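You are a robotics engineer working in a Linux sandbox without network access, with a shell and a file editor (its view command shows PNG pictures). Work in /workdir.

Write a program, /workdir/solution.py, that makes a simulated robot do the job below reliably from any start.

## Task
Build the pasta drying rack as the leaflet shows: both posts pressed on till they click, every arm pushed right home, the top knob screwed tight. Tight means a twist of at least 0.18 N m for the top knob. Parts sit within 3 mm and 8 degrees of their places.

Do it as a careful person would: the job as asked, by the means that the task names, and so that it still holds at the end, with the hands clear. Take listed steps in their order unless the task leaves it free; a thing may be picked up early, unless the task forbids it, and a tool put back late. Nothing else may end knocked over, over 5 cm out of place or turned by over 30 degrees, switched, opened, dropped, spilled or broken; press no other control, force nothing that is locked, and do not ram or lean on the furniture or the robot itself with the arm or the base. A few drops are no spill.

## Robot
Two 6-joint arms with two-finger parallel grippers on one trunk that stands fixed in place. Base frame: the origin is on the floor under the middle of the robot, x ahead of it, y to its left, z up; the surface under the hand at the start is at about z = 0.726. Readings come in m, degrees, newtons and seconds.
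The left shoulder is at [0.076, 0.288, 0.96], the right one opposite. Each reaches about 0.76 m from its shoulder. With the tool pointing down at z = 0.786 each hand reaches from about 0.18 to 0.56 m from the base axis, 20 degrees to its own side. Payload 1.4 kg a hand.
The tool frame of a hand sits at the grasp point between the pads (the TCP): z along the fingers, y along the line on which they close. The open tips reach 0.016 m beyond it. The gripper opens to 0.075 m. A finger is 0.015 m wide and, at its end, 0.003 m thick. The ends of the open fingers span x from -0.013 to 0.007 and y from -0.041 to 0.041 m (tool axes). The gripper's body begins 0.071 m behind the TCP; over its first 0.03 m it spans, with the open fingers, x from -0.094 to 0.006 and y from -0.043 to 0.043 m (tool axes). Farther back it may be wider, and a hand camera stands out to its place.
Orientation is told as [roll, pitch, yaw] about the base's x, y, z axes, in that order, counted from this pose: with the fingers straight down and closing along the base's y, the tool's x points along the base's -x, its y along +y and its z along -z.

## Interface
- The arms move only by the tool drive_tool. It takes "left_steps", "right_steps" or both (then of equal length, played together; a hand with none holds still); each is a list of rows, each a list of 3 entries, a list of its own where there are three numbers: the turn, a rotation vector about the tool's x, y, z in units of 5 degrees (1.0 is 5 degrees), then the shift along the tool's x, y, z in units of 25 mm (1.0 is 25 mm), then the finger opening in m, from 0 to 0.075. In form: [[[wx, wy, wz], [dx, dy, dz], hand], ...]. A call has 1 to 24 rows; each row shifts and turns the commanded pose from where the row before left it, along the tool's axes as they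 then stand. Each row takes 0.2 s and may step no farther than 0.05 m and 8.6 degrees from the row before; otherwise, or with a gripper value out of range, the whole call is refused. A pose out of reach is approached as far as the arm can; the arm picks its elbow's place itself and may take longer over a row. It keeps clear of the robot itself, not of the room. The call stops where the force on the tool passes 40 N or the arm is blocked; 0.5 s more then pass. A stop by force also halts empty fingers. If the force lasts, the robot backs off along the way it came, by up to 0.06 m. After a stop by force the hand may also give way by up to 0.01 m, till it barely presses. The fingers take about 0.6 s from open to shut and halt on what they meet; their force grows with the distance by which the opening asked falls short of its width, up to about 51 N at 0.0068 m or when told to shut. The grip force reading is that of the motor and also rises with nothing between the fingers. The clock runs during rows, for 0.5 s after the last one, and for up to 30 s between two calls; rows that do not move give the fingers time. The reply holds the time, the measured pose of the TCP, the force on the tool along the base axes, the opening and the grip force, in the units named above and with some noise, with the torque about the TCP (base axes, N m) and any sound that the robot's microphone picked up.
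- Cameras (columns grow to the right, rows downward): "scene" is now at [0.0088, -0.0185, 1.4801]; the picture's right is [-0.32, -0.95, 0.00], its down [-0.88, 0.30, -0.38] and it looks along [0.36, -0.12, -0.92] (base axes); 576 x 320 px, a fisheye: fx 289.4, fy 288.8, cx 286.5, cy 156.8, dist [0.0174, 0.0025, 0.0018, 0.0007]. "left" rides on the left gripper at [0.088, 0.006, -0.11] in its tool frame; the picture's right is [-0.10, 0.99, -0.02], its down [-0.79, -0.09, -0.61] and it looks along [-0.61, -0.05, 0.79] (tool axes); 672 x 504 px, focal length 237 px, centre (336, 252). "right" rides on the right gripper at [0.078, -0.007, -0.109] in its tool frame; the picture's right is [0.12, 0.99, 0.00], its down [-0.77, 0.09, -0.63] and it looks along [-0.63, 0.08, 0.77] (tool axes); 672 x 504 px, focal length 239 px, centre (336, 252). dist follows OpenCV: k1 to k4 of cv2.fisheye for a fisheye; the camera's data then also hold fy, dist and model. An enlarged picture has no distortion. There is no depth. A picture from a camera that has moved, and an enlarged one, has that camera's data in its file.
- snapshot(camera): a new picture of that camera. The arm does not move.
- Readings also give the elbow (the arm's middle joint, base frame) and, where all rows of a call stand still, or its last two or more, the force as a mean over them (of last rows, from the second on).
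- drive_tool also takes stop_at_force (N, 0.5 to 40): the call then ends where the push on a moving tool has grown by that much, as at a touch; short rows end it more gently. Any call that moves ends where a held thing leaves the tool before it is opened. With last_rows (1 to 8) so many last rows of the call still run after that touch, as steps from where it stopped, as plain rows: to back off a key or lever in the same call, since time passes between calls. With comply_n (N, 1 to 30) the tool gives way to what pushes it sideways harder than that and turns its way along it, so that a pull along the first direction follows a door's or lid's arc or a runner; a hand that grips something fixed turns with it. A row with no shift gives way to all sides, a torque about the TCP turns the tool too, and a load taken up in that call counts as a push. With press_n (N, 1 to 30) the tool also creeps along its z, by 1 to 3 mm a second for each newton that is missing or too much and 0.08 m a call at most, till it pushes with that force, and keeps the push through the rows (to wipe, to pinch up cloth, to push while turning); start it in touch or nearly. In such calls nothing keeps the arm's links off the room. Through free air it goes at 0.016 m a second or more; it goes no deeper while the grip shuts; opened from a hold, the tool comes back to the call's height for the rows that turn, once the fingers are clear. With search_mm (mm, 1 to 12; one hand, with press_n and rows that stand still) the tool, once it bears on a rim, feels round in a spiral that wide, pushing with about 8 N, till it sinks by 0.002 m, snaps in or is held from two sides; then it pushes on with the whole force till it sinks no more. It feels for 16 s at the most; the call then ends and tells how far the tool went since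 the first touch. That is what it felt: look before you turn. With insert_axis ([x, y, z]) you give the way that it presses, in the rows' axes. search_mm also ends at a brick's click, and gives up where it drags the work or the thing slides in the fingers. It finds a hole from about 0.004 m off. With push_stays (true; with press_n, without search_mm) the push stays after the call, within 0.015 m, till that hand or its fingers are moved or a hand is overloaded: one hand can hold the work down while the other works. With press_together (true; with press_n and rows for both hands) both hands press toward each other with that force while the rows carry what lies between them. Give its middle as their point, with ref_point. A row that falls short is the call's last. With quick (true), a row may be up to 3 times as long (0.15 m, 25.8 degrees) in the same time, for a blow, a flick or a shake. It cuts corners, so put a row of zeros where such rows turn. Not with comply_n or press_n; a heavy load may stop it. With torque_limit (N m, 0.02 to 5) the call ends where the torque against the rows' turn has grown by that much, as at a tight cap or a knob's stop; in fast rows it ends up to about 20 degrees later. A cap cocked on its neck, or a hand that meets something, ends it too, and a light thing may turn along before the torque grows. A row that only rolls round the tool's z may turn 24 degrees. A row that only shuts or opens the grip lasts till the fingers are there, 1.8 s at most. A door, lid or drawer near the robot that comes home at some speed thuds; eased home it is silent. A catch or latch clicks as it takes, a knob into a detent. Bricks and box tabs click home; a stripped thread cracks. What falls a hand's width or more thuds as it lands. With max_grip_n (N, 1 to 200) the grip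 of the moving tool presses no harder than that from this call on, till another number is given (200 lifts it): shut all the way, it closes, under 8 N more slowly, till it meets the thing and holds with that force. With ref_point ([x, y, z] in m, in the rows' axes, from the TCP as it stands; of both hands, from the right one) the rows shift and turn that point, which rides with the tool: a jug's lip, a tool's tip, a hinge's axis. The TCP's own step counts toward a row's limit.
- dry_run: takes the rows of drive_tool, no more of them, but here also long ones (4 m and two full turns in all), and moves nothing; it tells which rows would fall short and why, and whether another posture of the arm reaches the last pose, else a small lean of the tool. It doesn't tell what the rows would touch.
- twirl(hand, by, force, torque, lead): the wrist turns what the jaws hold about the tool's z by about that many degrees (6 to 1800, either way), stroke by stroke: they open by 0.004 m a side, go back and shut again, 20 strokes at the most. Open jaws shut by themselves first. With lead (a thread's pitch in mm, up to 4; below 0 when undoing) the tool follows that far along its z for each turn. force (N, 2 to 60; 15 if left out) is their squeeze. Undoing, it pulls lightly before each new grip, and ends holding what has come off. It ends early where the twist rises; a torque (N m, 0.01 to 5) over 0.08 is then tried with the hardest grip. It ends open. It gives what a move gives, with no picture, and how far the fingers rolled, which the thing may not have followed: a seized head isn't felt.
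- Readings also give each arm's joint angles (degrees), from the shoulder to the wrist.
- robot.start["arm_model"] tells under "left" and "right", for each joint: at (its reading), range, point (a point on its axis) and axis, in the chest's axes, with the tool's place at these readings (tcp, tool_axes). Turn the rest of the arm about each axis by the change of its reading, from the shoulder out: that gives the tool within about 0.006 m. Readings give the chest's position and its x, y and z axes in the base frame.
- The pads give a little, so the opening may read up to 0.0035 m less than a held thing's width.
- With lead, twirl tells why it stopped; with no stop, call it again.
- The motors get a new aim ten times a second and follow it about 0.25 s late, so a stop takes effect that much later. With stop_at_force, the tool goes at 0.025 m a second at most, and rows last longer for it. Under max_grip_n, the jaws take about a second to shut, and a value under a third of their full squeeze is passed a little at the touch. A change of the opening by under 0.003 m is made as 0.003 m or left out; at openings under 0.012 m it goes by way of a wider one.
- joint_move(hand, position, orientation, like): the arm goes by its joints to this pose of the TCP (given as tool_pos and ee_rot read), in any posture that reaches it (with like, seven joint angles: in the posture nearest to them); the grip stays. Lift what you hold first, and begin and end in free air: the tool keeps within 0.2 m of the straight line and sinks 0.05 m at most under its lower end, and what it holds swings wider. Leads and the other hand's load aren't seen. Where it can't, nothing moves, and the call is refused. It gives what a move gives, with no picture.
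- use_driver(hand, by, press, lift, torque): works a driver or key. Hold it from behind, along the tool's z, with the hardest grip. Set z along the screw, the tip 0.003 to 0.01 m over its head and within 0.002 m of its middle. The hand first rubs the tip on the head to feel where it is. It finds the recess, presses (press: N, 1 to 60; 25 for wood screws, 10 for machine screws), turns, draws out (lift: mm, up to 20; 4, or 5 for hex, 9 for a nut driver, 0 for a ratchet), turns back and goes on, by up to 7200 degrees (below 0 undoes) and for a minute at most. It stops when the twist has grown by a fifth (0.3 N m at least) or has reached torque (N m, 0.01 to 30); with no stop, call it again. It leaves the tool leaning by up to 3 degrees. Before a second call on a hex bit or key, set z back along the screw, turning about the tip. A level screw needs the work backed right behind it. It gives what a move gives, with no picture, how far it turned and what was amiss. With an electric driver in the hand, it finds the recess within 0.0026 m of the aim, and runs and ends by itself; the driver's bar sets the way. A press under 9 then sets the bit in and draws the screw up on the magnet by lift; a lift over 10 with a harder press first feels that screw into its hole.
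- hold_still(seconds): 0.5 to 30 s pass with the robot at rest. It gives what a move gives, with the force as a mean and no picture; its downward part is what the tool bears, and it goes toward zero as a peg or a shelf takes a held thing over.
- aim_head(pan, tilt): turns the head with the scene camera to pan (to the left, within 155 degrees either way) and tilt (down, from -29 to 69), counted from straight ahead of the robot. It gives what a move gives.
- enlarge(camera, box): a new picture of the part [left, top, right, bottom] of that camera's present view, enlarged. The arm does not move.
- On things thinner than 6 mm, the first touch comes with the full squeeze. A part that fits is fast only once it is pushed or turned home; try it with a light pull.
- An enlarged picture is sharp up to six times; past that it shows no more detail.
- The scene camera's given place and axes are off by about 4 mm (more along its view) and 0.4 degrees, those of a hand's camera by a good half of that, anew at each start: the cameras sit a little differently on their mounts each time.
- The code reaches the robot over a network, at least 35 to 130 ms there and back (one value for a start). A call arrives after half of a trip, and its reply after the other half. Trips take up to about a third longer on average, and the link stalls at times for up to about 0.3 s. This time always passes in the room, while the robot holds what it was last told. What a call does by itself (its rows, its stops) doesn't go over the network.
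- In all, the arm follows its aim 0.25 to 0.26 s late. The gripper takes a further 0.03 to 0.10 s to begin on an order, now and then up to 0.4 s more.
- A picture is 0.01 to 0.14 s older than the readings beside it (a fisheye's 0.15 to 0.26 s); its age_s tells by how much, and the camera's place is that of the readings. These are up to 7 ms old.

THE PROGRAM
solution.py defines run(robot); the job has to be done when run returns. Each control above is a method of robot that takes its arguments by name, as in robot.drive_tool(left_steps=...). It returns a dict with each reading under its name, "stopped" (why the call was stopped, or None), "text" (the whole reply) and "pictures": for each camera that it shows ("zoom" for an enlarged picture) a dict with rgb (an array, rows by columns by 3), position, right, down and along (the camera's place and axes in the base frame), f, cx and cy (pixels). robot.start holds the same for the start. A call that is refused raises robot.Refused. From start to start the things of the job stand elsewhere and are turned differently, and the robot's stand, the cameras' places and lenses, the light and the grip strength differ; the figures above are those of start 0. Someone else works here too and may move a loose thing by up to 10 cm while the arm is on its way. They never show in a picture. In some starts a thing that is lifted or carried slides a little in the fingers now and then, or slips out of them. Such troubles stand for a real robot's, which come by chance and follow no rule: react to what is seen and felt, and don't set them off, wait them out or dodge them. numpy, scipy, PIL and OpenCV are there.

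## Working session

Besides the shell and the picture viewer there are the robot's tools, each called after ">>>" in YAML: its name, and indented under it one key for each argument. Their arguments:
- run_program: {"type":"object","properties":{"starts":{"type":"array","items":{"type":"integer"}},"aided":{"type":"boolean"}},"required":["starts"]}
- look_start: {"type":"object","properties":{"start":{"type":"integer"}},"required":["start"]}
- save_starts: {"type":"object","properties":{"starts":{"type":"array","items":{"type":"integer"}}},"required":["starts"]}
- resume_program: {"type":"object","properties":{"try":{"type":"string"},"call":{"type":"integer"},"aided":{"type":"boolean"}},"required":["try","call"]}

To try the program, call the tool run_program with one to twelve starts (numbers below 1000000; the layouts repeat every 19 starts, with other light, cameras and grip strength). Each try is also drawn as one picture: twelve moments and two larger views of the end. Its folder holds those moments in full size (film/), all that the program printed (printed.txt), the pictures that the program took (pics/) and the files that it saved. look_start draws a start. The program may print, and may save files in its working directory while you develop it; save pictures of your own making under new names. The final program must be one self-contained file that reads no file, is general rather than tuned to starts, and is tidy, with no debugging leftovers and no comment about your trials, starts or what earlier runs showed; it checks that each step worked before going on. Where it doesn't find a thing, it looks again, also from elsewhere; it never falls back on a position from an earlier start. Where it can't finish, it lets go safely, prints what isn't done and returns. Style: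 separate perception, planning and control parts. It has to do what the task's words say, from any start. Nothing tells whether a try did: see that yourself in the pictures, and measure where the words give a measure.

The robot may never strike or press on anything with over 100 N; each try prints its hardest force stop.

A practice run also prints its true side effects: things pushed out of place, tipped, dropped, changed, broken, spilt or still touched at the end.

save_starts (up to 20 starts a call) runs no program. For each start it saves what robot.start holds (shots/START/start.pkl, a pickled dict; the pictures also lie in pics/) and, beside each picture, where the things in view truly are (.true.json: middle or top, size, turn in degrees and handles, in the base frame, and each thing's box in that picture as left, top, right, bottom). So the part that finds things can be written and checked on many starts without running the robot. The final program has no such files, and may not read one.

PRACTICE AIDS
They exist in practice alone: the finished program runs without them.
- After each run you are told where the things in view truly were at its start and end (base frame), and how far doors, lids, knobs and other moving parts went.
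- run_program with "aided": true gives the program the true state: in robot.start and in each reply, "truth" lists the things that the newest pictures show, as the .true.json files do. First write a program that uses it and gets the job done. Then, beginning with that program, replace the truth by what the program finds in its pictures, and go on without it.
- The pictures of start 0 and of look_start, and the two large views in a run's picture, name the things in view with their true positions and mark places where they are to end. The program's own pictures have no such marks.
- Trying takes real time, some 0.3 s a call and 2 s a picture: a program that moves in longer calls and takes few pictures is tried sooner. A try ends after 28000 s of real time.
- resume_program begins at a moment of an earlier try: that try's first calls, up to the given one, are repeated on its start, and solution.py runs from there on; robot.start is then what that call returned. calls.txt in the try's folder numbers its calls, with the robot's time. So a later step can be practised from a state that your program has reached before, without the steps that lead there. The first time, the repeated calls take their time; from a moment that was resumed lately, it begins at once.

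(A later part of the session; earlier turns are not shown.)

```bash
cd /workdir && cat src/g_planning.py
```

```text
# ======================================================================================
# Planning: clearances, routes and grasps
# ======================================================================================

HOVER, STAND_OFF = 50 * MM, 25 * MM


class Trouble(Exception):
    """A step that didn't work."""


class Clearance:
    """Tells how far one arm, with what it carries, stays from everything else."""

    def __init__(self, world, hand, opening=None, ignore=(), load=None):
        self.world, self.hand = world, hand
        carried = world.carried(hand.tool)
        things = [p for p in world.parts if p not in carried] + [world.board, world.plate] + world.other(hand).bodies
        things = [t for t in things + [world.leaflet] if t is not None and t not in ignore]
        berth = lambda thing: 0 if isinstance(thing, Part) else 4 * MM if thing is world.leaflet else 12 * MM
        self.balls = np.vstack([place_balls(t.world, t.shape.balls) + (0, 0, 0, berth(t)) for t in things])
        half = (hand.width if opening is None else opening) / 2
        on_tool = [(np.eye(4), hand.tool), (hand.camera.local, hand.camera),
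                   *zip((shift(half * Y), shift(-half * Y)), hand.fingers)]
        self.members = [(-1, hand.tool.local @ T, node.shape) for T, node in on_tool]
        self.members += [(i, np.eye(4), hand.limbs[i - 1].shape) for i in (2, 3)]
        if load is None:
            load = np.vstack([np.zeros((0, 4))] + [place_balls(inv(hand.tool.world), p.balls) for p in carried])
        self.load = place_balls(hand.tool.local, load)

    @staticmethod
    def _placed(frames, points):
        return points @ frames[:, :3, :3].transpose(0, 2, 1) + frames[:, None, :3, 3]

    def _near(self, centres, reach):
        return self.balls[(norm(self.balls[:, :3] - centres) - self.balls[:, 3]).min(0) < reach]

    def __call__(self, joints, enough=0.03):
        """The clearance at each row of joints, up to enough; it is negative also where the row is out of reach."""
        joints = np.nan_to_num(np.atleast_2d(joints), nan=9.0)
        links = self.hand.links(joints)
        room = np.where(self.hand.kinematics.margin(joints) > 0, enough, -1.0)
        for index, offset, shape in self.members:
            frames, spare = links[index] @ offset, max(shape.slack - 1.5 * MM, 0)
            corners = self._placed(frames, shape.corners)
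            free = np.minimum(corners[..., 2] - self.world.ground(corners), self.world.elbow_room(corners))
            room = np.minimum(room, free.min(1) - spare)
            near = self._near(self._placed(frames, shape.centre[None]), shape.radius + enough)
            local = self._placed(inv(frames), near[:, :3])
            for planes in shape.pieces if len(near) else ():
                room = np.minimum(room, ((local @ planes[:, :3].T + planes[:, 3]).max(2) - near[:, 3]).min(1) - spare)
        for ball, centres in zip(self.load, self._placed(links[-1], self.load[:, :3]).transpose(1, 0, 2)):
            room = np.minimum(room, centres[:, 2] - self.world.ground(centres) - ball[3])
            room = np.minimum(room, (norm(self.balls[:, :3] - centres[:, None]) - self.balls[:, 3]).min(1) - ball[3])
        return room


def leg(start, goal, step=2.5 * DEG):
    return np.linspace(start, goal, 2 + int(norm(np.nan_to_num(goal - start) * (1, 1, 1, 0.6, 0.5, 0.4)) / step))


class Planner:
    """Chooses routes and grasps. It moves nothing."""

    SHADOW, AWKWARD = 0.2, 9

    def __init__(self, world):
        self.world = world
        self.random = np.random.default_rng(0)
        self.failed = []

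    def rest_pose(self, hand, outward=0.08):
        """Beside the shoulder, and up to so much farther out of the head's view of the work as there is room for."""
        outward = np.clip(self.world.elbow_room(np.array([0.28, 0.5 * hand.side, 0])), 0, outward)
        return shift(0.23, (0.38 + outward) * hand.side, 0.98) @ turn(2, 40 * DEG * hand.side) @ turn(1, 170 * DEG)

    def route(self, hand, goal):
        """Joint waypoints from where the arm is to the goal's joints, with as wide a berth as can be had."""
        clearance = Clearance(self.world, hand)
        if clearance(goal)[0] < -2 * MM:
            raise Trouble(f"the {hand.name} hand can't get there")
        for berth in (25 * MM, 10 * MM, 3 * MM):
            route = self._route(hand, goal, clearance, berth)
            if route:
                return route
        raise Trouble(f"no free route for the {hand.name} hand")

    def _route(self, hand, goal, clearance, berth):
        """A route that keeps this berth, except close to its ends, or None."""
        start = hand.joints
        ends = np.array([start, goal])
        tight = clearance(ends)

        def clear(a, b):
            rows = leg(a, b)
            away = norm((rows[:, None] - ends) * (1, 1, 1, 0.6, 0.5, 0.4))
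            return (clearance(rows) >= np.minimum(berth, (tight - 1.5 * MM + 2.4 * berth * away).min(1))).all()

        def exits(joints):
            T = hand.pose_at(joints)
            ways = [0.06 * Z, 0.13 * Z, -0.08 * T[:3, 2], 0.08 * hand.side * Y, 0.08 * Z - 0.08 * T[:3, 2], -0.08 * X]
            return [joints] + [q for q in hand.solve(np.array([shift(way) @ T for way in ways])) if clear(joints, q)]

        if clear(start, goal):
            return [start, goal]
        pairs = sorted(itertools.product(exits(start), exits(goal)), key=lambda p: norm(np.diff([start, *p, goal], axis=0)).sum())
        for a, b in pairs:
            if clear(a, b):
                return [start, a, b, goal]
        for attempt in range(400):
            a, b = pairs[self.random.integers(len(pairs))]
            via = a + self.random.uniform(0, 1, 6) * (b - a) + self.random.normal(0, (12 + attempt / 12) * DEG, 6)
            if clearance(via)[0] >= berth and clear(a, via) and clear(via, b):
                return [start, a, via, b, goal]
        return None

    def retreat(self, hand):
        """Where an open hand draws back to: along its fingers if it can, else more or less upward."""
        T = hand.tool.world
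        ways = np.array([0.9 * HOVER * size * unit(up * Z - T[:3, 2]) for size in (1, 0.6) for up in (0, 0.5, 1.5, 10)])
        joints = hand.solve(np.array([[shift(share * way) @ T for way in ways] for share in (0.3, 0.6, 1)]))
        room = Clearance(self.world, hand)(joints.reshape(-1, 6), 2 * MM).reshape(3, -1)
        return shift(ways[np.argmax(room.sum(0))]) @ T

    def lookouts(self, hand, count):
        """Joints, as different as can be, from which the hand's camera overlooks its half of the board."""
        world, poses = self.world, []
        for _ in range(1500):
            target = place(world.board.world, (self.random.uniform(-0.03, 0.05), hand.side * self.random.uniform(0, 0.2), 0))
            slant, way, roll = self.random.uniform((125, -180, -180), (175, 180, 180)) * DEG
            distance = self.random.uniform(0.26, 0.36)
            camera = shift(target) @ turn(2, way) @ turn(1, slant) @ turn(2, roll) @ shift(0, 0.04, -distance)
            poses.append(camera @ inv(hand.mount))
        joints = hand.solve(np.array(poses))
        joints = joints[(hand.kinematics.margin(joints) > 15 * DEG) & (np.abs(joints[:, 4] - np.pi / 2) < 50 * DEG)]
        joints = joints[Clearance(world, hand)(joints, 0.06) >= 0.06]
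        chosen = [joints.mean(0)]
        for _ in range(count):
            chosen.append(joints[norm((joints[:, None] - chosen) / joints.std(0)).min(1).argmax()])
        return sorted(chosen[1:], key=lambda q: q[5])

    def room_for(self, part, poses):
        """How far a part would lie from all other things at each of these poses."""
        world = self.world
        things = [p for p in world.parts if part not in p.chain()] + [world.board]
        others = np.vstack([place_balls(t.world, t.shape.balls) for t in things + [world.leaflet] if t is not None])
        own = [place_balls(T, part.shape.balls)[:, None] for T in poses]
        return np.array([(norm(balls[..., :3] - others[:, :3]) - balls[..., 3] - others[:, 3]).min() for balls in own])

    def site(self):
        """Where to build: a pose on the board whose y axis is the line on which the two hands push in a pair of arms."""
        world, kit = self.world, self.world.kit
        limit = (Kit.BOARD[0] - 62) * kit.mm
        spots = place(world.board.world, [(x, y, 0) for x in np.linspace(-limit, limit, 19) for y in np.arange(-10, 11) * 0.01])
        room = self.room_for(world.foot, [shift(spot) for spot in spots])
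        cost = 3 * np.exp(-room / (4 * MM)) + np.square(place(inv(world.board.world), spots)[:, 1] / 0.06)
        for part in world.loose("hub") + world.loose("short post") + world.loose("knob"):
            cost += np.exp(-np.square(norm(spots - part.middle) / 0.15))
        sites = np.array([[shift(spot) @ turn(2, yaw * DEG) for yaw in range(-20, 21, 5)] for spot in spots])
        arms = [shift(height * kit.mm * Z) @ kit.seats("arm", "hub")[0] for height in (160, 221)]
        holds = [shift(0.085 * Z) @ turn(2, np.pi) @ turn(1, 240 * DEG), shift(0.115 * Z) @ turn(1, 145 * DEG)]
        strain = sum(np.exp(-hand.ease(sites @ turn(2, hand.side * np.pi / 2) @ arm @ hold).clip(-0.2) / (12 * DEG))
                     for hand in world.hands for arm in arms for hold in holds)
        return sites[np.unravel_index(np.argmin(cost[:, None] + strain), strain.shape)]

    def grasps(self, part, style):
        """Tool poses in the part's frame, and what each costs."""
        if part.kind == "hub":
            ways = (np.arange(6) + 0.5) * np.pi / 3
        else:
            ways = heading(part.world[2, :3]) + np.arange(24) * np.pi / 12
        height, tilt, depth, way = np.array(list(itertools.product(style.heights, style.tilts, style.depths, ways)), float).T
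        poses = turn(2, way) @ turn(1, tilt * DEG)
        poses[:, :3, 3] = np.outer(height * self.world.kit.mm, Z) - poses[:, :3, 2] * (16 - depth[:, None]) * MM
        lean, rise = (part.world @ poses)[:, 2, 1:3].T
        usable = (rise < -0.1) & (np.abs(lean) < 0.55)
        return poses[usable], (style.cost(height, tilt, depth) + np.square(lean / 0.25))[usable]

    def distrust(self, hand, part, grasps):
        """What these grasps cost more for being like those that have led to trouble."""
        traits = lambda G: np.concatenate([G[..., 2, :] / (0.2, 0.2, 0.2, 8 * MM), norm(G[..., None, :2, 3]) / (3 * MM)], -1)
        alike = [hold for hold in self.failed if hold.hand is hand and hold.part.kind == part.kind]
        return sum(1.5 * np.exp(-np.square(norm(traits(grasps) - traits(hold.grasp))) / 2) for hold in alike)

    def crowding(self, hand, grasps):
        """What these grasps of an arm cost for taking the hand near the middle of the hub, where the other hand works."""
        points = np.r_[hand.tool.shape.corners, place(hand.camera.local, hand.camera.shape.corners)]
        tools = self.world.kit.seats("arm", "hub")[0] @ grasps
        return 4 * np.exp(-(points @ tools[:, 0, :3].T + tools[:, 0, 3]).min(0) / (14 * MM))

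    def choose(self, part, errand, style, below=np.inf):
        """The best hold by which a part can be taken and brought to one of the errand's goals, or None."""
        world, best, empty = self.world, Hold(below), np.zeros((0, 4))
        grasps, plain = self.grasps(part, style)
        taking = np.array([hover(part, part.world @ grasps, share) for share in (0, 0.3, 1)])
        for hand in (hand for hand in errand.hands if not hand.held):
            first, base = hand.ease(taking).min(0), plain + self.distrust(hand, part, grasps)
            if part.kind == "arm" and errand.seats:
                base = base + self.crowding(hand, grasps)
            usable = np.flatnonzero((first > 2 * DEG) & (base < best.cost))
            leaving = hand.solve(errand.stations(np.array(errand.goals)[:, None] @ grasps[usable]))
            second = hand.kinematics.margin(leaving).min(0)
            costs = np.where(second > 4 * DEG, 4 * np.exp(-second / (12 * DEG)), np.inf) + np.c_[errand.costs]
            costs += base[usable] + 2 * np.exp(-first[usable] / (8 * DEG))
            yielding = [] if world.other(hand).held else world.other(hand).bodies
            shut = Clearance(world, hand, style.width * world.kit.mm, yielding + world.parts, empty)
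            for opening, extra in style.openings(world.kit):
                before = Clearance(world, hand, opening, yielding, empty)
                after = Clearance(world, hand, opening, yielding + world.carried(part.chain()[-1]), empty)
                for i in np.argsort(costs.min(0)):
                    if costs[:, i].min() + extra >= best.cost:
                        break
                    joints = hand.solve(taking[:, usable[i]])
                    totals = costs[:, i] + extra + cramp(min(*before(joints, 0.01), *shut(joints[0], 0.01)), 1.5 * MM)
                    for k in np.argsort(totals)[:6]:
                        if totals[k] < best.cost:
                            cost = totals[k] + cramp(after(leaving[:, k, i], 0.02).min(), 4 * MM)
                            if cost < best.cost:
                                best = Hold(cost, hand, part, part.world, grasps[usable[i]], errand.goals[k], opening)
        return best if best.hand else None

    def direct(self, parts, errand):
        """A hold on the first of these loose parts that isn't awkward to bring to a goal, else the best one, or None."""
        best = Hold(np.inf)
        for part in parts:
            for twin in part.twins() if best.cost > self.AWKWARD else ():
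                with part.imagined(twin):
                    best = self.choose(part, errand, CARRYING[part.kind], best.cost) or best
        return best if best.hand else None

    def resting_places(self, part, like, count):
        """Poses, lying as in the pose like or else standing, on free and flat spots away from the rack."""
        world, (deep, wide) = self.world, np.array(Kit.BOARD) * self.world.kit.mm
        axis = like[:3, 2] * ((0, 0, 1) if abs(like[2, 2]) > 0.7 else (1, 1, 0))
        attitudes = [frame(axis, like[:3, 0])] + [np.eye(4)] * (part.kind in ("hub", "knob", "short post"))
        poses = []
        for x, y, yaw in self.random.uniform((0.04 - deep, -wide, 0), (deep + 0.12, wide, 2 * np.pi), (12 * count, 3)):
            T = turn(2, yaw) @ attitudes[len(poses) % len(attitudes)] @ shift(-part.shape.centre)
            spot, corners = place(world.board.world, (x, y, 0)), place(T, part.shape.corners)
            under = world.ground(spot + np.r_[0.6 * corners, wreath(0.025, 0, 0, 8)[:, :3]])
            if np.ptp(under) == 0 and world.plausible(spot) and norm((spot - world.foot.middle)[:2]) > self.SHADOW:
                poses.append(shift(*spot[:2], under[0] - corners[:, 2].min()) @ T)
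        return [T for T, room in zip(poses, self.room_for(part, poses)) if room > 15 * MM][:count]

    def aside(self, part, like, hands):
        """The errand of laying a part on a free spot near the pose like, within easy reach and not behind the rack."""
        places = self.resting_places(part, like, 120)
        spots = np.array(places)[:, :3, 3]
        moves = np.array([norm(difference(T, like) / units(200, 120)) for T in places])
        reach = np.min([norm((spots - hand.kinematics.base)[:, :2]) for hand in self.world.hands], 0)
        behind = np.exp(-np.square((spots - self.world.foot.middle)[:, 1] / 0.15))
        crowded = np.exp(-self.room_for(part, places) / 0.03)
        return Errand(hands, places, HOVER * Z, moves + (reach / 0.48) ** 8 + 4 * behind + 2 * crowded)

    def detour(self, parts, errand, below):
        """A hold by which a part can be laid where it is easy to take for an errand, or nearer to that; else None."""
        for part in parts[:2]:
            places, costs, hold = [], [], None
            for _ in range(8):
                for T in self.resting_places(part, part.world, 60):
                    with part.imagined(T):
                        costs.append((self.choose(part, errand, CARRYING[part.kind], 8) or Hold(np.inf)).cost)
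                    places.append(T)
                good = [T for T, cost in zip(places, costs) if cost < np.inf][:30]
                if good:
                    further = [10 + min(norm(difference(T, G) / units(100, 20)) for G in good) for T in places]
                    laying = Errand(self.world.hands, places, HOVER * Z, np.minimum(costs, further))
                    hold = self.choose(part, laying, MOVING[part.kind], below)
                if hold and hold.cost < 5 + len(places) / 60:
                    break
            if hold:
                return hold
        return None

    def move_off(self, part):
        """A hold on one of the rack's arms by which it can be turned and slid off a loose part under them, or None."""
        world, foot, moves, costs = self.world, self.world.foot, [], []
        away, best = (foot.middle - part.middle) * (1, 1, 0), Hold(np.inf)
        arms = [arm for arm in world.rack if arm.kind == "arm" and arm.home and norm(away) < self.SHADOW + 0.05]
        laying = arms and self.aside(part, part.world, world.hands)
        for slide, way, yaw in itertools.product((10, 35, 60), range(-90, 91, 45), range(-30, 31, 10)) if arms else ():
            T = shift(place(turn(2, way * DEG), slide * MM * unit(away))) @ foot.world @ turn(2, yaw * DEG)
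            if np.ptp(world.ground(place(T, 0.7 * foot.shape.corners))) == 0 and self.room_for(foot, [T])[0] > 6 * MM:
                with foot.imagined(T):
                    hold = self.choose(part, laying, MOVING[part.kind])
                if hold:
                    moves.append(T @ inv(foot.world))
                    costs.append(2 * hold.cost + slide / 30 + abs(yaw) / 30)
        for arm in arms if moves else ():
            errand = Errand(world.hands, [move @ arm.world for move in moves], costs=costs)
            best = self.choose(arm, errand, PRESSING["arm"], best.cost) or best
        return best if best.hand else None

    def best_goal(self, hand, errand):
        """The goal that a hand can best bring its part to, or None. At a pinch it may do without room to draw straight back."""
        room, grasp = Clearance(self.world, hand, load=np.zeros((0, 4))), inv(hand.held.local)
        best = (np.inf, None)
        for goal, cost in zip(errand.goals, itertools.cycle(errand.costs)):
            joints = hand.solve(errand.stations(goal @ grasp))
            ease = hand.kinematics.margin(joints[:-1]).min()
            *spare, behind = room(joints) if ease > 0 else (-1, -1)
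            if min(spare) > -1.5 * MM:
                cost += 4 * (np.exp(-ease / (12 * DEG)) + np.exp(-min(spare) / (6 * MM)) + 3 * (behind < 0))
                best = (cost, goal) if cost < best[0] else best
        return best[1]

    def screwing_grasp(self):
        """The tool's pose in the knob's frame that lets the hand swing farthest round it."""
        return shift(18 * self.world.kit.mm * Z) @ turn(1, 143 * DEG) @ shift(-10 * MM * Z)

    def way_back(self, hand):
        """Where a hand is to lay down what it holds: where it came from, else on a free spot, else just above either."""
        for lift_mm in (0, 4, 8, 14, 24):
            for errand in (Errand([hand], [hand.origin], HOVER * Z), self.aside(hand.held, hand.origin, [hand])):
                errand.goals = [shift(lift_mm * MM * Z) @ T for T in errand.goals]
                goal = self.best_goal(hand, errand)
                if goal is not None:
                    return goal
        raise Trouble(f"there is no place for the {hand.held.kind}")


def cramp(room, scale):
    """What it costs to work with so little room."""
    return 3 * np.exp(-room / scale) if room > 0.5 * MM else np.inf


def hover(part, tool, share=1.0):
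    """Where the tool waits before it takes a part: above a loose one, and drawn back from one on the rack."""
    return shift(share * HOVER * Z) @ tool if part.parent is None else tool @ shift(-share * HOVER * Z)


class Errand:
    """Poses, to one of which one of these hands is to bring a part; way_out leads from there to where it waits first."""

    def __init__(self, hands, goals, way_out=0 * Z, costs=(0,)):
        self.hands, self.goals, self.costs = hands, goals, np.array(costs)
        self.moves, self.seats = [np.eye(4), shift(way_out)], None

    @classmethod
    def onto(cls, under, kind, seats, hands):
        """The errand of bringing a part of this kind to one of these seats on another, and of twisting it there."""
        goals = [under.world @ seat for seat in seats]
        errand = cls(hands, goals, goals[0][:3, 2] * (under.kit.entry(kind, under.kind) + STAND_OFF))
        errand.moves += [goals[0] @ turn(2, spin * DEG) @ inv(goals[0]) for spin in (-30, 30) if kind == "knob"]
        errand.seats = seats
        return errand

    def stations(self, tool):
        """The tool's poses at the goal, before it and after it."""
        return np.array([move @ tool for move in self.moves] + [tool @ shift(-HOVER * Z)])


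class Hold:
    """A plan to take a part: its pose when the plan was made, the tool's pose in its frame, and its goal."""

    def __init__(self, cost, hand=None, part=None, origin=None, grasp=None, goal=None, opening=None):
        self.cost, self.hand, self.part, self.origin = cost, hand, part, origin
        self.grasp, self.goal, self.opening = grasp, goal, opening


class Mate:
    """A held part and the seat that it is to take on the part under it; borne tells that it would stay there if let go."""

    def __init__(self, hand, under, seat, borne=False):
        self.hand, self.part, self.under = hand, hand.held, under
        self.seat, self.entry = seat, under.kit.entry(hand.held.kind, under.kind)
        self.aside, self.borne = np.zeros(3), borne

    @property
    def home(self):
        """The pose that is aimed at: the seat, or a little aside of it."""
        return shift(self.aside) @ self.under.world @ self.seat

    @property
    def blind_way(self):
        """The way across the seat's axis along which the hand's camera judges worst."""
        return frame(self.home[:3, 2], place(self.home, self.entry * Z) - self.hand.camera.world[:3, 3])[:3, 0]

    @property
    def offset(self):
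        return gap(inv(self.home) @ self.part.world)

    @property
    def height(self):
        """How far the part still has to go along its axis."""
        return self.offset[2]

    @property
    def depth(self):
        """How far the part is in."""
        return self.entry - self.height

    @property
    def inward(self):
        """The way across the part's axis in which the fingers point."""
        return frame(self.part.world[:3, 2], self.hand.tool.world[:3, 2])[:3, 0]

    @property
    def overreach(self):
        """How far the finger tips pass the part's axis."""
        return (place(self.hand.tool.world, 16 * MM * Z) - self.part.middle) @ self.inward

    def tool_at(self, height, spin=0):
        return self.home @ shift(height * Z) @ turn(2, spin) @ inv(self.part.local)

    def drawn_back(self, clear):
        """The tool's pose, moved along the axis until the part is so far clear of its seat."""
        return shift((self.depth + clear) * self.home[:3, 2]) @ self.hand.tool.world


class Style:
    """How a kind of part is best held. Heights run along its axis; a tilt of 180 degrees is straight from
    above, and less than that puts the hand's camera lower; depths tell how far the finger tips pass its axis."""

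    def __init__(self, width, heights, tilts, best_tilts, depths):
        self.width, self.heights, self.tilts, self.best_tilts, self.depths = width, heights, tilts, best_tilts, depths

    def cost(self, height, tilt, depth):
        slant = np.square(np.subtract.outer(self.best_tilts, tilt) / 30).min(0)
        return np.abs(height - self.heights[0]) / 30 + slant + 2 * (1 - depth / self.depths[0])

    def openings(self, kit):
        """How wide the fingers may stand as they come, and what that costs."""
        return [(min(Hand.OPEN, self.width * kit.mm + spare * MM), cost) for spare, cost in ((18, 0), (9, 1.5))]


CARRYING = {"foot": Style(43, (25,), range(130, 211, 10), [170], (6, 4)),
            "long post": Style(26, (75, 55, 95, 120), range(100, 261, 10), [120], (12, 8, 5)),
            "hub": Style(52.5, (14, 18), range(120, 231, 4), [140], (12, 8, 4, 0)),
            "arm": Style(11, (92, 104, 80, 68, 58), [*range(100, 136, 5), *range(220, 251, 5)], [135, 235], (8, 6, 4, 2)),
            "short post": Style(26, (22,), range(95, 261, 5), [130], (12, 8, 5)),
            "knob": Style(30, (18,), range(110, 221, 5), [143], (6,))}
MOVING = {kind: Style(style.width, style.heights + {"arm": (56, 44)}.get(kind, ()), range(30, 331, 10),
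                      range(60, 301, 30), style.depths) for kind, style in CARRYING.items()}
PRESSING = {"long post": Style(26, (130,), range(120, 171, 10), [150], (12,)),
            "hub": Style(52.5, (14,), range(100, 231, 10), [140], (12, 8, 5)),
            "arm": Style(11, (115,), [*range(110, 166, 5), *range(200, 251, 10)], [140, 200], (12, 8)),
            "short post": Style(26, (24,), range(120, 171, 10), [150], (12,)),
            "knob": CARRYING["knob"]}
```

```bash
cd /workdir && cat src/h_control.py src/i_skills.py
```

```text
# ======================================================================================
# Control: driving the soft arms
# ======================================================================================


class Link:
    """Passes calls to the robot, and each reply's readings on to the world."""

    def __init__(self, robot, world):
        self.robot, self.world = robot, world
        self.start = self.reply = robot.start

    def call(self, name, **arguments):
        try:
            reply = getattr(self.robot, name)(**arguments)
        except self.robot.Refused as refusal:
            raise Trouble(f"the robot refused {name}: {refusal}") from None
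        if "left_tool_pos" in reply:
            self.reply = reply
            for hand in self.world.hands:
                hand.update(reply)
        for hand in self.world.hands:
            if hand.mate and any(sound in str(reply.get("heard")) for sound in ("snap", "click")):
                hand.held.clicked = True
        return reply


class Controller:
    """Moves the arms. It keeps track of each commanded pose, from which the rows of a call go on."""

    FRICTION = np.array([0.43, 0.38, 0.5, 0.62, 0.66, 0.6]) * DEG
    SCATTER = np.array([0.2, 0.17, 0.2, 0.13, 0.08, 0.08]) * DEG
    STRETCHED = np.array([0, 0.6, 0.6, 0.2, 0, 0]) * DEG
    STIFFNESS = np.array([80.0, 80.0, 80.0, 10.0, 10.0, 10.0])
    FLEX, MOST_WINDUP = 0.06, 27 * DEG

    def __init__(self, link, world, planner):
        self.link, self.world, self.planner = link, world, planner

    @staticmethod
    def strides(hand, path):
        """The steps between rows of joints, where 1 is the longest that a row may take."""
        poses = hand.kinematics.forward(path)
        steps = inv(poses[:-1]) @ poses[1:]
        return np.maximum(norm(steps[:, :3, 3]) / 0.045, norm(rot_log(steps)) / (7.5 * DEG)) + 1e-9

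    def play(self, paths):
        """Commands each hand through its rows of joints, all together."""
        count = max(map(len, paths.values()))
        paths = {hand: np.array([self.commanded(hand), *path] + [path[-1]] * (count - len(path))) for hand, path in paths.items()}
        pieces = np.ceil(np.max([self.strides(*item) for item in paths.items()], 0) / 1.03).astype(int)
        divided = lambda path: np.vstack([np.linspace(a, b, n + 1)[1:] for a, b, n in zip(path, path[1:], pieces)])
        poses = {hand: hand.kinematics.forward(divided(path)) for hand, path in paths.items()}
        for first in range(0, pieces.sum(), 24):
            self._drive({hand: [hand.aim, *poses[hand][first:first + 24]] for hand in poses})

    def _drive(self, poses):
        """One call that steps each hand through its poses. After a row out of reach, the command stays at the row before."""
        steps = {}
        for hand, chain in poses.items():
            gaps = [gap(inv(A) @ B).round(9) / units(25, 5) for A, B in zip(chain, chain[1:])]
            steps[hand.name + "_steps"] = [[step[3:].tolist(), step[:3].tolist(), float(hand.opening)] for step in gaps]
        reply = self.link.call("drive_tool", **steps)
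        balked = {hand: int(re.search(r"\d+", text)[0]) for hand in poses for key, text in reply.items()
                  if key.startswith(hand.name + " hand out of reach")}
        for hand, chain in poses.items():
            hand.aim, hand.flex = (hand.reading, np.zeros(6)) if reply["stopped"] else (chain[balked.get(hand, 0) - 1], hand.flex)
        mishap = next((key for key in reply if "leant on" in key), reply["stopped"])
        if mishap or any(norm(difference(poses[hand][-1], hand.reading) / units(12, 6)) > 1 for hand in balked):
            raise Trouble(mishap or "a pose was out of reach")
        for hand in balked:
            self.jump(hand, hand.joints)

    def jump(self, hand, joints):
        """Lets the robot find its own way to these joints, which sets the commanded pose anew."""
        T = hand.kinematics.forward(joints)
        angles = Rotation.from_matrix(T[:3, :3] @ np.diag([-1.0, 1.0, -1.0])).as_euler("xyz", degrees=True)
        self.link.call("joint_move", hand=hand.name, position=T[:3, 3].tolist(), orientation=angles.tolist(),
                       like=np.insert(joints / DEG, 2, 0).tolist())
        hand.aim = T

    def lead(self, hand, joints, ways, spring=0):
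        """How far the command has to run ahead of joints that move these ways (-1 to 1), against friction and sag.

        spring is how far each joint's spring is to be wound up besides, to push on something.
        """
        own = hand.kinematics.weight(joints) / self.STIFFNESS
        mass = Kit.MASS[hand.held.kind] if hand.held else 0
        load = -9.81 * mass * hand.kinematics.jacobian(joints)[2] / self.STIFFNESS - spring
        return (self.FRICTION + 0.15 * np.abs(own + load)) * ways - 0.025 * own - load

    def rows(self, hand, waypoints, pace):
        """Rows along joint waypoints that start and end gently; pace 1 is the longest step allowed."""
        dense = np.vstack([leg(a, b, 0.5 * DEG) for a, b in zip(waypoints, waypoints[1:])])
        way, speed = np.r_[0, np.cumsum(self.strides(hand, dense))], [1.0]
        while sum(speed) * pace < way[-1]:
            count = len(speed) + 1
            speed = [min(1.0, (i + 1) / 3, (count - i) / 3) for i in range(count)]
        marks = np.cumsum(speed) / sum(speed) * way[-1]
        return np.array([np.interp(marks, way, column) for column in dense.T]).T

    def commanded(self, hand):
        return hand.kinematics.inverse(hand.aim)

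    def travel(self, hand, goal):
        """Takes an arm to these joints by a free route."""
        route = self.planner.route(hand, goal)
        rows = self.rows(hand, [self.commanded(hand)] + route[1:], 0.7 if hand.held else 1.0)
        self.play({hand: rows})
        self.jump(hand, goal + self.lead(hand, goal, np.clip((goal - hand.joints) / (0.4 * DEG), -0.8, 0.8)))

    @staticmethod
    def line(hand, T, count):
        """So many rows of joints that take the tool to this pose, with what it holds going straight."""
        ends = hand.tool.world @ hand.point, T @ hand.point
        return hand.solve(np.array([blend(*ends, t) for t in np.linspace(0, 1, count)]) @ inv(hand.point))

    def glide(self, goals, pace=0.25):
        """Moves each hand's tool in a straight line to its goal."""
        paths = {}
        for hand, T in goals.items():
            line = self.line(hand, T, 16)
            margins = hand.kinematics.margin(line)
            if margins.min() < min(margins[0], 0) - 1.5 * DEG:
                raise Trouble(f"the {hand.name} hand can't reach along its line")
            rows = self.rows(hand, line, pace)
            ways = np.clip(np.diff(np.r_[line[:1], rows], axis=0) / (0.1 * DEG), -1, 1)
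            led = [q + self.lead(hand, q, way) for q, way in zip(rows, ways)]
            paths[hand] = [*led, led[-1], rows[-1]]
        self.play(paths)

    def correction(self, hand, T, leeway):
        """How far a tool is from its goal in leeways, now and after a tap, and the steps of the fewest joints for that tap.

        leeway tells what it may be off along and round the axes of the held part, or else of the tool.
        """
        now, goal = hand.tool.world @ hand.point, T @ hand.point
        weigh = np.kron(np.eye(2), goal[:3, :3].T) / leeway[:, None]
        slopes, miss = weigh @ hand.kinematics.jacobian(hand.joints, now[:3, 3]), weigh @ difference(goal, now)
        scatter = self.SCATTER + self.STRETCHED * min(1, np.exp((48 * DEG - hand.joints[2]) / (12 * DEG)))
        options = []
        for used in list(itertools.product((0, 1), repeat=6))[1:]:
            step = np.linalg.lstsq(np.r_[slopes * used, np.eye(6) / (10 * DEG)], np.r_[miss, np.zeros(6)], rcond=None)[0]
            left, noise = norm(miss - slopes @ step), norm(norm(slopes.T) * scatter * used)
            options.append((np.hypot(3 * left, noise), np.hypot(left, noise), step * used))
        return norm(miss), *min(options, key=lambda option: option[0])[1:]

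    def tap(self, steps, learn=True):
        """Knocks joints over their friction by these steps, and learns how hard a knock that takes."""
        before, paths = {hand: hand.joints for hand in steps}, {}
        for hand, step in steps.items():
            q, ways = hand.joints, np.sign(step) * np.where(step > 0, *hand.stiction)
            knock = q + self.lead(hand, q, ways) + step + np.clip(0.2 * step, -0.2 * DEG, 0.2 * DEG)
            paths[hand] = [knock, knock, q + step + self.lead(hand, q, 0)]
        self.play(paths)
        for hand, step in steps.items() if learn else ():
            went = (hand.joints - before[hand]) * np.sign(step)
            lack = np.where(went < 0.04 * DEG, np.maximum(np.abs(step), 0.13 * DEG), 0.5 * (np.abs(step) - went))
            change = np.clip(lack / (self.lead(hand, hand.joints, 1) - self.lead(hand, hand.joints, 0)), -0.2, 0.3)
            hand.stiction = np.clip(hand.stiction + change * np.array([step > 0, step < 0]), 0.5, 3)

    def settle(self, goals, leeway=units(1.5, 2), tries=8):
        """Taps the joints until each tool is within the leeway of its goal, or as near as taps will bring it."""
        for k in range(tries):
            fixes = {hand: self.correction(hand, T, leeway) for hand, T in goals.items()}
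            steps = {hand: step for hand, (miss, after, step) in fixes.items() if miss > max(1, after * (0.5 + k / tries))}
            if not steps:
                break
            self.tap(steps)

    def press(self, goals, loads):
        """Leans each tool toward its goal, where it would put this force and torque on the held part's end.

        Each joint is a spring, so each is commanded beyond its place by its own share of the load.
        Returns False, without moving, where the joints can't be wound up so far.
        """
        paths, springs = {}, {}
        count = 2 + int(max(norm(difference(T, hand.tool.world)[3:]) for hand, T in goals.items()) / (3 * DEG))
        for hand, T in goals.items():
            line, paths[hand] = self.line(hand, T, count), []
            for before, joints in zip(line, line[1:]):
                point = (hand.pose_at(joints) @ hand.point)[:3, 3]
                spring = springs[hand] = hand.kinematics.jacobian(joints, point).T @ loads[hand] / self.STIFFNESS
                windup = self.lead(hand, joints, np.clip((joints - before) / (0.25 * DEG), -0.8, 0.8), spring)
                paths[hand].append(joints + windup + self.FLEX * spring - hand.flex)
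                if not np.abs(windup).max() < self.MOST_WINDUP or hand.kinematics.margin(paths[hand][-1]) < -1.5 * DEG:
                    return False
        for hand, path in paths.items():
            hand.flex = self.FLEX * springs[hand]
            paths[hand] = [(self.commanded(hand) + path[0]) / 2, *path, path[-1], path[-1]]
        self.play(paths)
        return True

    def relax(self, *hands):
        """Ends any push of these hands, all at once."""
        self.press({hand: hand.tool.world for hand in hands}, dict.fromkeys(hands, np.zeros(6)))

    def grip(self, openings):
        for hand, opening in openings.items():
            hand.opening = opening
        self.play({hand: [self.commanded(hand)] * 3 for hand in openings})


# ======================================================================================
# Control: handling single parts
# ======================================================================================


class Skills:
    """Steps that move and look in turn. Each raises Trouble if it didn't work."""

    HOME, STROKE, TWIST, IDLE_TWIST = 2.2 * MM, 90 * DEG, 0.26, 0.1

    def __init__(self, world, eyes, planner, control):
        self.world, self.eyes, self.planner, self.control = world, eyes, planner, control
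        self.latest, self.twist = [], 0.0

    def move(self, hand, T):
        hand.tool.local = np.eye(4)
        self.control.travel(hand, hand.solve(T))

    def resting(self, hand):
        return norm(difference(hand.tool.world, self.planner.rest_pose(hand))[:3]) < 0.03

    def rest(self, *hands):
        for hand in hands:
            if not self.resting(hand):
                self.move(hand, self.planner.rest_pose(hand))

    def take(self, *holds):
        """Closes the fingers on loose parts, or on parts of the rack."""
        busy, self.latest = [hold.hand for hold in holds], list(holds)
        self.rest(*(hand for hand in self.world.hands if hand not in busy and not hand.held))
        for hold in holds:
            log("hold", hold.part.kind, hold.hand.name, "%.1f" % hold.cost, mm(hold.grasp)[2], "tilt %.0f" % (np.arctan2(-hold.grasp[2, 0], hold.grasp[2, 2]) / DEG % 360), "%.0f" % (hold.opening / MM), hold.part.middle)
            hold.part.world, hold.hand.opening = hold.origin, hold.opening
            self.move(hold.hand, hover(hold.part, hold.origin @ hold.grasp))
        if holds[0].part.parent:
            self.check(busy)
        goals = {}
        for hold in holds:
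            part = hold.part
            if part.parent is None and not self.eyes.locate(hold.hand, part):
                raise Trouble(f"the {part.kind} isn't where it was")
            goals[hold.hand] = part.world @ (np.eye(4) if part.kind == "hub" else respun(part.world, hold.origin)) @ hold.grasp
        self.control.glide(goals)
        self.control.settle(goals, units((1.5, 1, 1.5), 2))
        self.control.grip({hand: 0 for hand in goals})
        log("take", part.kind, *[(mm(inv(T) @ hand.tool.world), hand.width) for hand, T in goals.items()])
        missed = [hold for hold in holds if not self.grips(hold.hand, hold.part)]
        if missed:
            self.latest = missed
            raise Trouble(f"the fingers missed the {part.kind}")

    def grips(self, hand, part):
        """Whether the fingers stand as they do on this part. The pads give more on a wide, round one."""
        width = CARRYING[part.kind].width * self.world.kit.mm
        return 0.85 * width - 2 * MM < hand.width < width + 2 * MM

    def let_go(self, *hands):
        self.control.grip({hand: min(Hand.OPEN, hand.width + 16 * MM) for hand in hands})
        for hand in hands:
            hand.held = hand.mate = None
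        self.control.glide({hand: self.planner.retreat(hand) for hand in hands})

    def pick(self, *holds):
        if holds:
            self.take(*holds)
            for hold in holds:
                hold.hand.carry(hold.part)
            self.control.glide({hold.hand: shift(HOVER * Z) @ hold.hand.tool.world for hold in holds})
        for hold in holds:
            self.inspect(hold.hand)

    def inspect(self, hand, anew=False):
        if not self.grips(hand, hand.held) or not self.eyes.in_hand(hand, anew):
            raise Trouble(f"the {hand.held.kind} has slipped")

    def put_down(self, hand, goal):
        part = hand.held
        tool_at = lambda height: shift(height * Z) @ goal @ inv(part.local)
        unload = {hand: np.r_[-9.81 * Kit.MASS[part.kind] * Z, 0 * Z]}
        self.move(hand, tool_at(HOVER))
        if hand.width < 4 * MM:
            raise Trouble(f"the {part.kind} has slipped")
        self.eyes.in_hand(hand)
        self.control.glide({hand: tool_at(5 * MM)})
        self.control.settle({hand: tool_at(3 * MM)}, tries=3)
        self.control.press({hand: tool_at(-3 * MM)}, unload)
        self.control.press({hand: hand.tool.world}, unload)
        part.attach(None)
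        part.world = goal
        self.let_go(hand)

    def relay(self, hold):
        """Lays a loose part elsewhere."""
        self.pick(hold)
        self.put_down(hold.hand, hold.goal)
        if not self.eyes.locate(hold.hand, hold.part, 3):
            raise Trouble(f"the {hold.part.kind} isn't where it was put")

    def check(self, hands, across=2):
        if not self.eyes.rack(hands, across):
            raise Trouble("the rack isn't as it was")

    def look(self, mate, across=2, steady=False):
        if not self.grips(mate.hand, mate.part):
            raise Trouble(f"the {mate.part.kind} has slipped")
        if not self.eyes.mating(mate, across, steady):
            mate.hand.tool.local = np.eye(4)
            self.inspect(mate.hand, True)
            if not self.eyes.mating(mate, 6):
                raise Trouble(f"the {mate.part.kind} and its seat aren't both seen")

    def align(self, mate):
        """Brings a held part onto the axis of its seat, just short of touching."""
        self.control.glide({mate.hand: mate.tool_at(mate.entry + 6 * MM)})
        for gap_mm in (3, 2, 2, 2):
            self.control.settle({mate.hand: mate.tool_at(mate.entry + gap_mm * MM)}, units((0.6, 0.6, 1.2), 2))
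            self.look(mate)
            if norm(mate.offset[:2]) < 0.8 * MM and norm(mate.offset[3:]) < 2.5 * DEG:
                break

    def lean(self, mates, force, ahead, spin=0, twist=0):
        goals = {mate.hand: mate.tool_at(max(mate.height - ahead, min(mate.height, -3 * MM)), spin) for mate in mates}
        return self.control.press(goals, {mate.hand: -np.kron((force, twist), mate.home[:3, 2]) for mate in mates})

    def present(self, hand, under, errand):
        """Brings the held part before a seat on the part under it. Returns the two as a mate."""
        goal = self.planner.best_goal(hand, errand)
        if goal is None:
            raise Trouble(f"the {hand.held.kind} can't be brought to its seat as it is held")
        mate = Mate(hand, under, errand.seats[[T is goal for T in errand.goals].index(True)])
        self.move(hand, mate.tool_at(mate.entry + STAND_OFF))
        self.inspect(hand)
        return mate

    def feel_in(self, mate, depth, force, wiggle):
        """Lets an aligned part touch its seat, and works it in by so much with a light push and a twist to and fro."""
        for _ in range(3):
            if mate.depth < 2 * MM:
                step = self.control.correction(mate.hand, mate.tool_at(mate.height - 2.5 * MM), units((0.6, 0.6, 0.8), 2))[-1]
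                self.control.tap({mate.hand: step}, False)
                log("creep", (mate.offset / units(1, 1)).round(1))
        for _ in range(2):
            for share, spin in ((0, 0), (0.5, wiggle), (1, -wiggle)):
                if mate.depth < max(depth + 1.5 * MM, 4.5 * MM):
                    self.lean([mate], share * force, 3 * MM, spin)
            self.lean([mate], 0, 0, mate.offset[5])
            self.look(mate, 3, True)
            if mate.depth > depth:
                return True
        return False

    def stuck(self, mate):
        """Draws a held part just clear of its seat. Tells whether it stays in all the same."""
        if mate.depth < -3 * MM:
            return False
        self.control.glide({mate.hand: mate.drawn_back(6 * MM)})
        if not self.eyes.mating(mate, 6) or mate.depth < 1.9 * MM:
            return False
        self.control.relax(mate.hand)
        return True

    def enter(self, mate):
        """Starts a part into its seat. After a miss it draws back for a fresh look and twists farther; then it aims aside."""
        hand, hand.mate = mate.hand, mate
        depth_mm, force, *wiggles = {"arm": (2.8, 1.5, 0, 0), "knob": (1.9, 3, 25, 25)}.get(mate.part.kind, (5, 4, 2, 26))
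        for misses, aside_mm in enumerate((0, 0, 1.3, -1.3, 2.4, -2.4)):
            self.look(mate)
            mate.aside = aside_mm * MM * mate.blind_way
            self.align(mate)
            if self.feel_in(mate, depth_mm * MM, force, wiggles[misses % 2] * DEG) or self.stuck(mate):
                mate.aside, mate.borne = np.zeros(3), mate.part.kind != "arm"
                return
            self.control.glide({hand: mate.drawn_back(STAND_OFF)})
            self.inspect(hand)
        raise Trouble(f"the {mate.part.kind} doesn't go in")

    def push(self, mate, most):
        """Pushes a part along its axis, harder whenever it hardly moves, till it clicks. Returns the force that it came to."""
        force, borne = 2, 0
        with contextlib.suppress(Trouble):
            for _ in range(40):
                before, ahead = mate.height, 4 * MM if force < 8 else 2 * MM
                if force > most or mate.part.clicked or before < -12 * MM or not self.lean([mate], force, ahead):
                    break
                force, borne = force + 4 * (before - mate.height < 1.5 * MM), force
            for share in (0.5, 0):
                self.lean([mate], share * borne, 0)
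        return borne

    def work_in(self, mates, hard=False, rounds=10):
        """Pushes two opposite arms toward each other and twists them to and fro. Tells whether they stopped under a firm push.

        Where the hands seem to go on beyond home, the fingers are sliding along the arms.
        """
        force, rise, most, slide = (16, 3, 22, 5 * MM) if hard else (12, 1, 16, 1 * MM)
        left, stalled = [np.inf, np.inf], False
        for mate in mates:
            mate.borne = True
        try:
            for share in (0.3, 0.65):
                self.lean(mates, share * force, 2 * MM)
            while not stalled and len(left) < 2 + rounds and force > 5 and np.ptp([mate.height for mate in mates]) < 15 * MM:
                if all(self.lean(mates, force, 2 * MM, spin * DEG) for spin in (10, -10)):
                    left.append(sum(mate.height for mate in mates))
                    force, stalled = min(force + rise, most), left[-3] - left[-1] < 2 * MM or left[-2] < -slide
                else:
                    force = most = force - 2
            for share in (0.8, 0.4, 0):
                self.lean(mates, share * force, 0)
        except Trouble:
            self.control.relax(*(mate.hand for mate in mates))
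        return stalled and force >= 10

    def deepen_holds(self, mates):
        """Where only the finger tips hold a started arm, pushes the pair in till the holes bear it, and grips deeper."""
        shallow = [mate for mate in mates if mate.overreach < 4.5 * MM]
        if shallow:
            self.work_in(mates, rounds=1)
        for mate in shallow:
            self.look(mate, 4)
            if mate.depth > 6 * MM:
                hand, stays = mate.hand, mate.part.world
                goal = {hand: shift((9 * MM - mate.overreach) * mate.inward) @ hand.tool.world}
                self.control.grip({hand: hand.width + 10 * MM})
                self.control.glide(goal)
                self.control.settle(goal, tries=3)
                self.control.grip({hand: 0})
                mate.part.world = stays
                self.inspect(hand)
                log("deepened", "%.1f" % (mate.overreach / MM))

    def wind_back(self, mate):
        """Opens the fingers round the knob and swings them back for a new stroke. Returns how far the rack has turned."""
        hand, knob, foot = mate.hand, mate.part, self.world.foot
        facing = lambda T: inv(mate.under.world) @ frame(T[:3, 2], T[:3, 3] - hand.kinematics.base, T[:3, 3])
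        height, before = mate.height, foot.world
        self.control.grip({hand: hand.width + 14 * MM})
        mate.seat, knob.local = facing(mate.home), inv(self.planner.screwing_grasp())
        self.control.glide({hand: mate.tool_at(height, self.STROKE / 2)}, 0.6)
        knob.parent, knob.seat, knob.local = mate.under, mate.seat, mate.seat @ shift(height * Z)
        self.check([hand], 3)
        mate.seat = facing(mate.home)
        return difference(foot.world, before)[5]

    def regrip(self, mate, spin):
        hand, knob = mate.hand, mate.part
        knob.world = mate.home @ shift(mate.height * Z) @ turn(2, spin)
        goal = {hand: knob.world @ self.planner.screwing_grasp()}
        if spin != self.STROKE / 2:
            self.control.glide(goal)
        self.control.settle(goal, units((1.5, 1, 1.5), 2), 3)
        self.control.grip({hand: 0})
        knob.attach(hand.tool)
        if not self.grips(hand, knob):
            raise Trouble("the fingers missed the knob")

    def stroke(self, mate, spot):
        """Turns the knob by one stroke, drawing the rack back toward its spot if it has crept. Returns the twist that it took."""
        crept = (self.world.foot.middle - spot) * (1, 1, 0)
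        mate.aside = -crept * 8 * MM / max(norm(crept), 16 * MM)
        self.lean([mate], 6, 0.5 * MM, -self.STROKE / 2)
        twist = mate.hand.torque[2]
        self.lean([mate], 0, 0, mate.offset[5])
        mate.aside = np.zeros(3)
        return twist

    def screw(self, mate):
        """Runs the knob down till it sinks no more or the rack turns along, then tightens it. Tells whether it is tight."""
        idle, heights, forces, spot = [], [np.inf] * 5, [16, 16, 18, 18, 20, 20], self.world.foot.middle
        while forces and len(idle) < 45:
            turned = self.wind_back(mate)
            heights.append(mate.height)
            if idle and (abs(turned) > 6 * DEG or heights[-6] - heights[-1] < 0.3 * MM):
                self.regrip(mate, 30 * DEG)
                if self.tighten(mate, forces.pop(0), np.median(idle + [self.IDLE_TWIST] * 3)):
                    return True
            else:
                self.regrip(mate, self.STROKE / 2)
                idle.append(self.stroke(mate, spot))
        return False

    def tighten(self, mate, force, idle):
        """Bears down so that the rack can't turn, and turns the knob on until the twist has grown enough over the idle one.

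        The joints' friction shows in that reading too, so it is believed only after a good way.
        """
        twists, tight = [], False
        for share in (0.3, 0.65, 1):
            self.lean([mate], share * force, 0, mate.offset[5])
        for spin in range(26, -40, -4):
            if not tight and self.lean([mate], force, 0, spin * DEG, 0.8 * self.TWIST):
                twists.append(mate.hand.torque[2] - idle)
                self.twist = np.mean(twists[-3:])
                tight = len(twists) >= 7 and self.twist >= self.TWIST
        log("tighten", force, idle, np.round(twists, 2))
        for share in (1, 0.65, 0.3, 0):
            self.lean([mate], share * force, 0, mate.offset[5])
        return tight

    def release(self, *mates):
        for mate in mates:
            part, height = mate.part, np.clip(mate.height, 0, mate.entry)
            part.parent, part.seat, part.local = mate.under, mate.seat, mate.seat @ shift(height * Z)
        self.let_go(*(mate.hand for mate in mates))

    def gauge(self, *mates):
        """Lets go of parts in their seats, measures how deep they sit, and takes the hands away."""
        hands = [mate.hand for mate in mates]
        self.release(*mates)
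        self.check(hands, 4)
        self.rest(*hands)
        if not all(mate.part.gauged and mate.part.offset[2] < self.HOME for mate in mates):
            self.check([])

    def seize(self, *holds):
        """Takes hold of parts that are in their seats. Returns them as mates."""
        self.take(*holds)
        for hold in holds:
            part, under = hold.part, hold.part.parent
            seat = part.seat @ respun(part.seat, part.local)
            hold.hand.carry(part)
            hold.hand.mate = Mate(hold.hand, under, seat, True)
        return [hold.hand.mate for hold in holds]

    def regrasp(self, parts):
        """Takes hold of each of these parts in its seat, with one of the hands given for it."""
        holds = [self.planner.choose(part, Errand(hands, [part.world]), PRESSING[part.kind]) for part, hands in parts.items()]
        if None in holds:
            raise Trouble("a part of the rack can't be reached")
        return self.seize(*holds) if holds else []

    def swing(self, hold):
        """Turns and slides the whole rack by one of its parts."""
        hand, part, foot = hold.hand, hold.part, self.world.foot
        mate, = self.seize(hold)
        start, pivot = part.world, foot.world @ shift((part.middle - foot.middle) * Z)
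        self.control.glide({hand: hold.goal @ inv(part.local)}, 0.4)
        self.control.settle({hand: hold.goal @ inv(part.local)}, units(3, 2), 3)
        self.control.relax(hand)
        went = difference(part.world @ inv(start) @ pivot, pivot)
        foot.world = shift(*went[:2], 0) @ foot.world @ turn(2, went[5])
        part.world = mate.home
        self.release(mate)
        self.check([hand], 5)
        self.rest(hand)

    def free(self, hand, keep):
        """Draws a hand back after a trouble. A part in its seat stays there; any other is laid down unless it is kept."""
        part, mate = hand.held, hand.mate
        if mate and (mate.borne or hand.width < 4 * MM or self.stuck(mate)):
            self.release(mate)
        elif part is None or hand.width < 4 * MM:
            self.world.forget(part)
            self.let_go(hand)
        else:
            if mate:
                self.control.glide({hand: mate.drawn_back(STAND_OFF)}, 0.1)
                hand.mate = None
            if not keep:
                self.put_down(hand, self.planner.way_back(hand))
```

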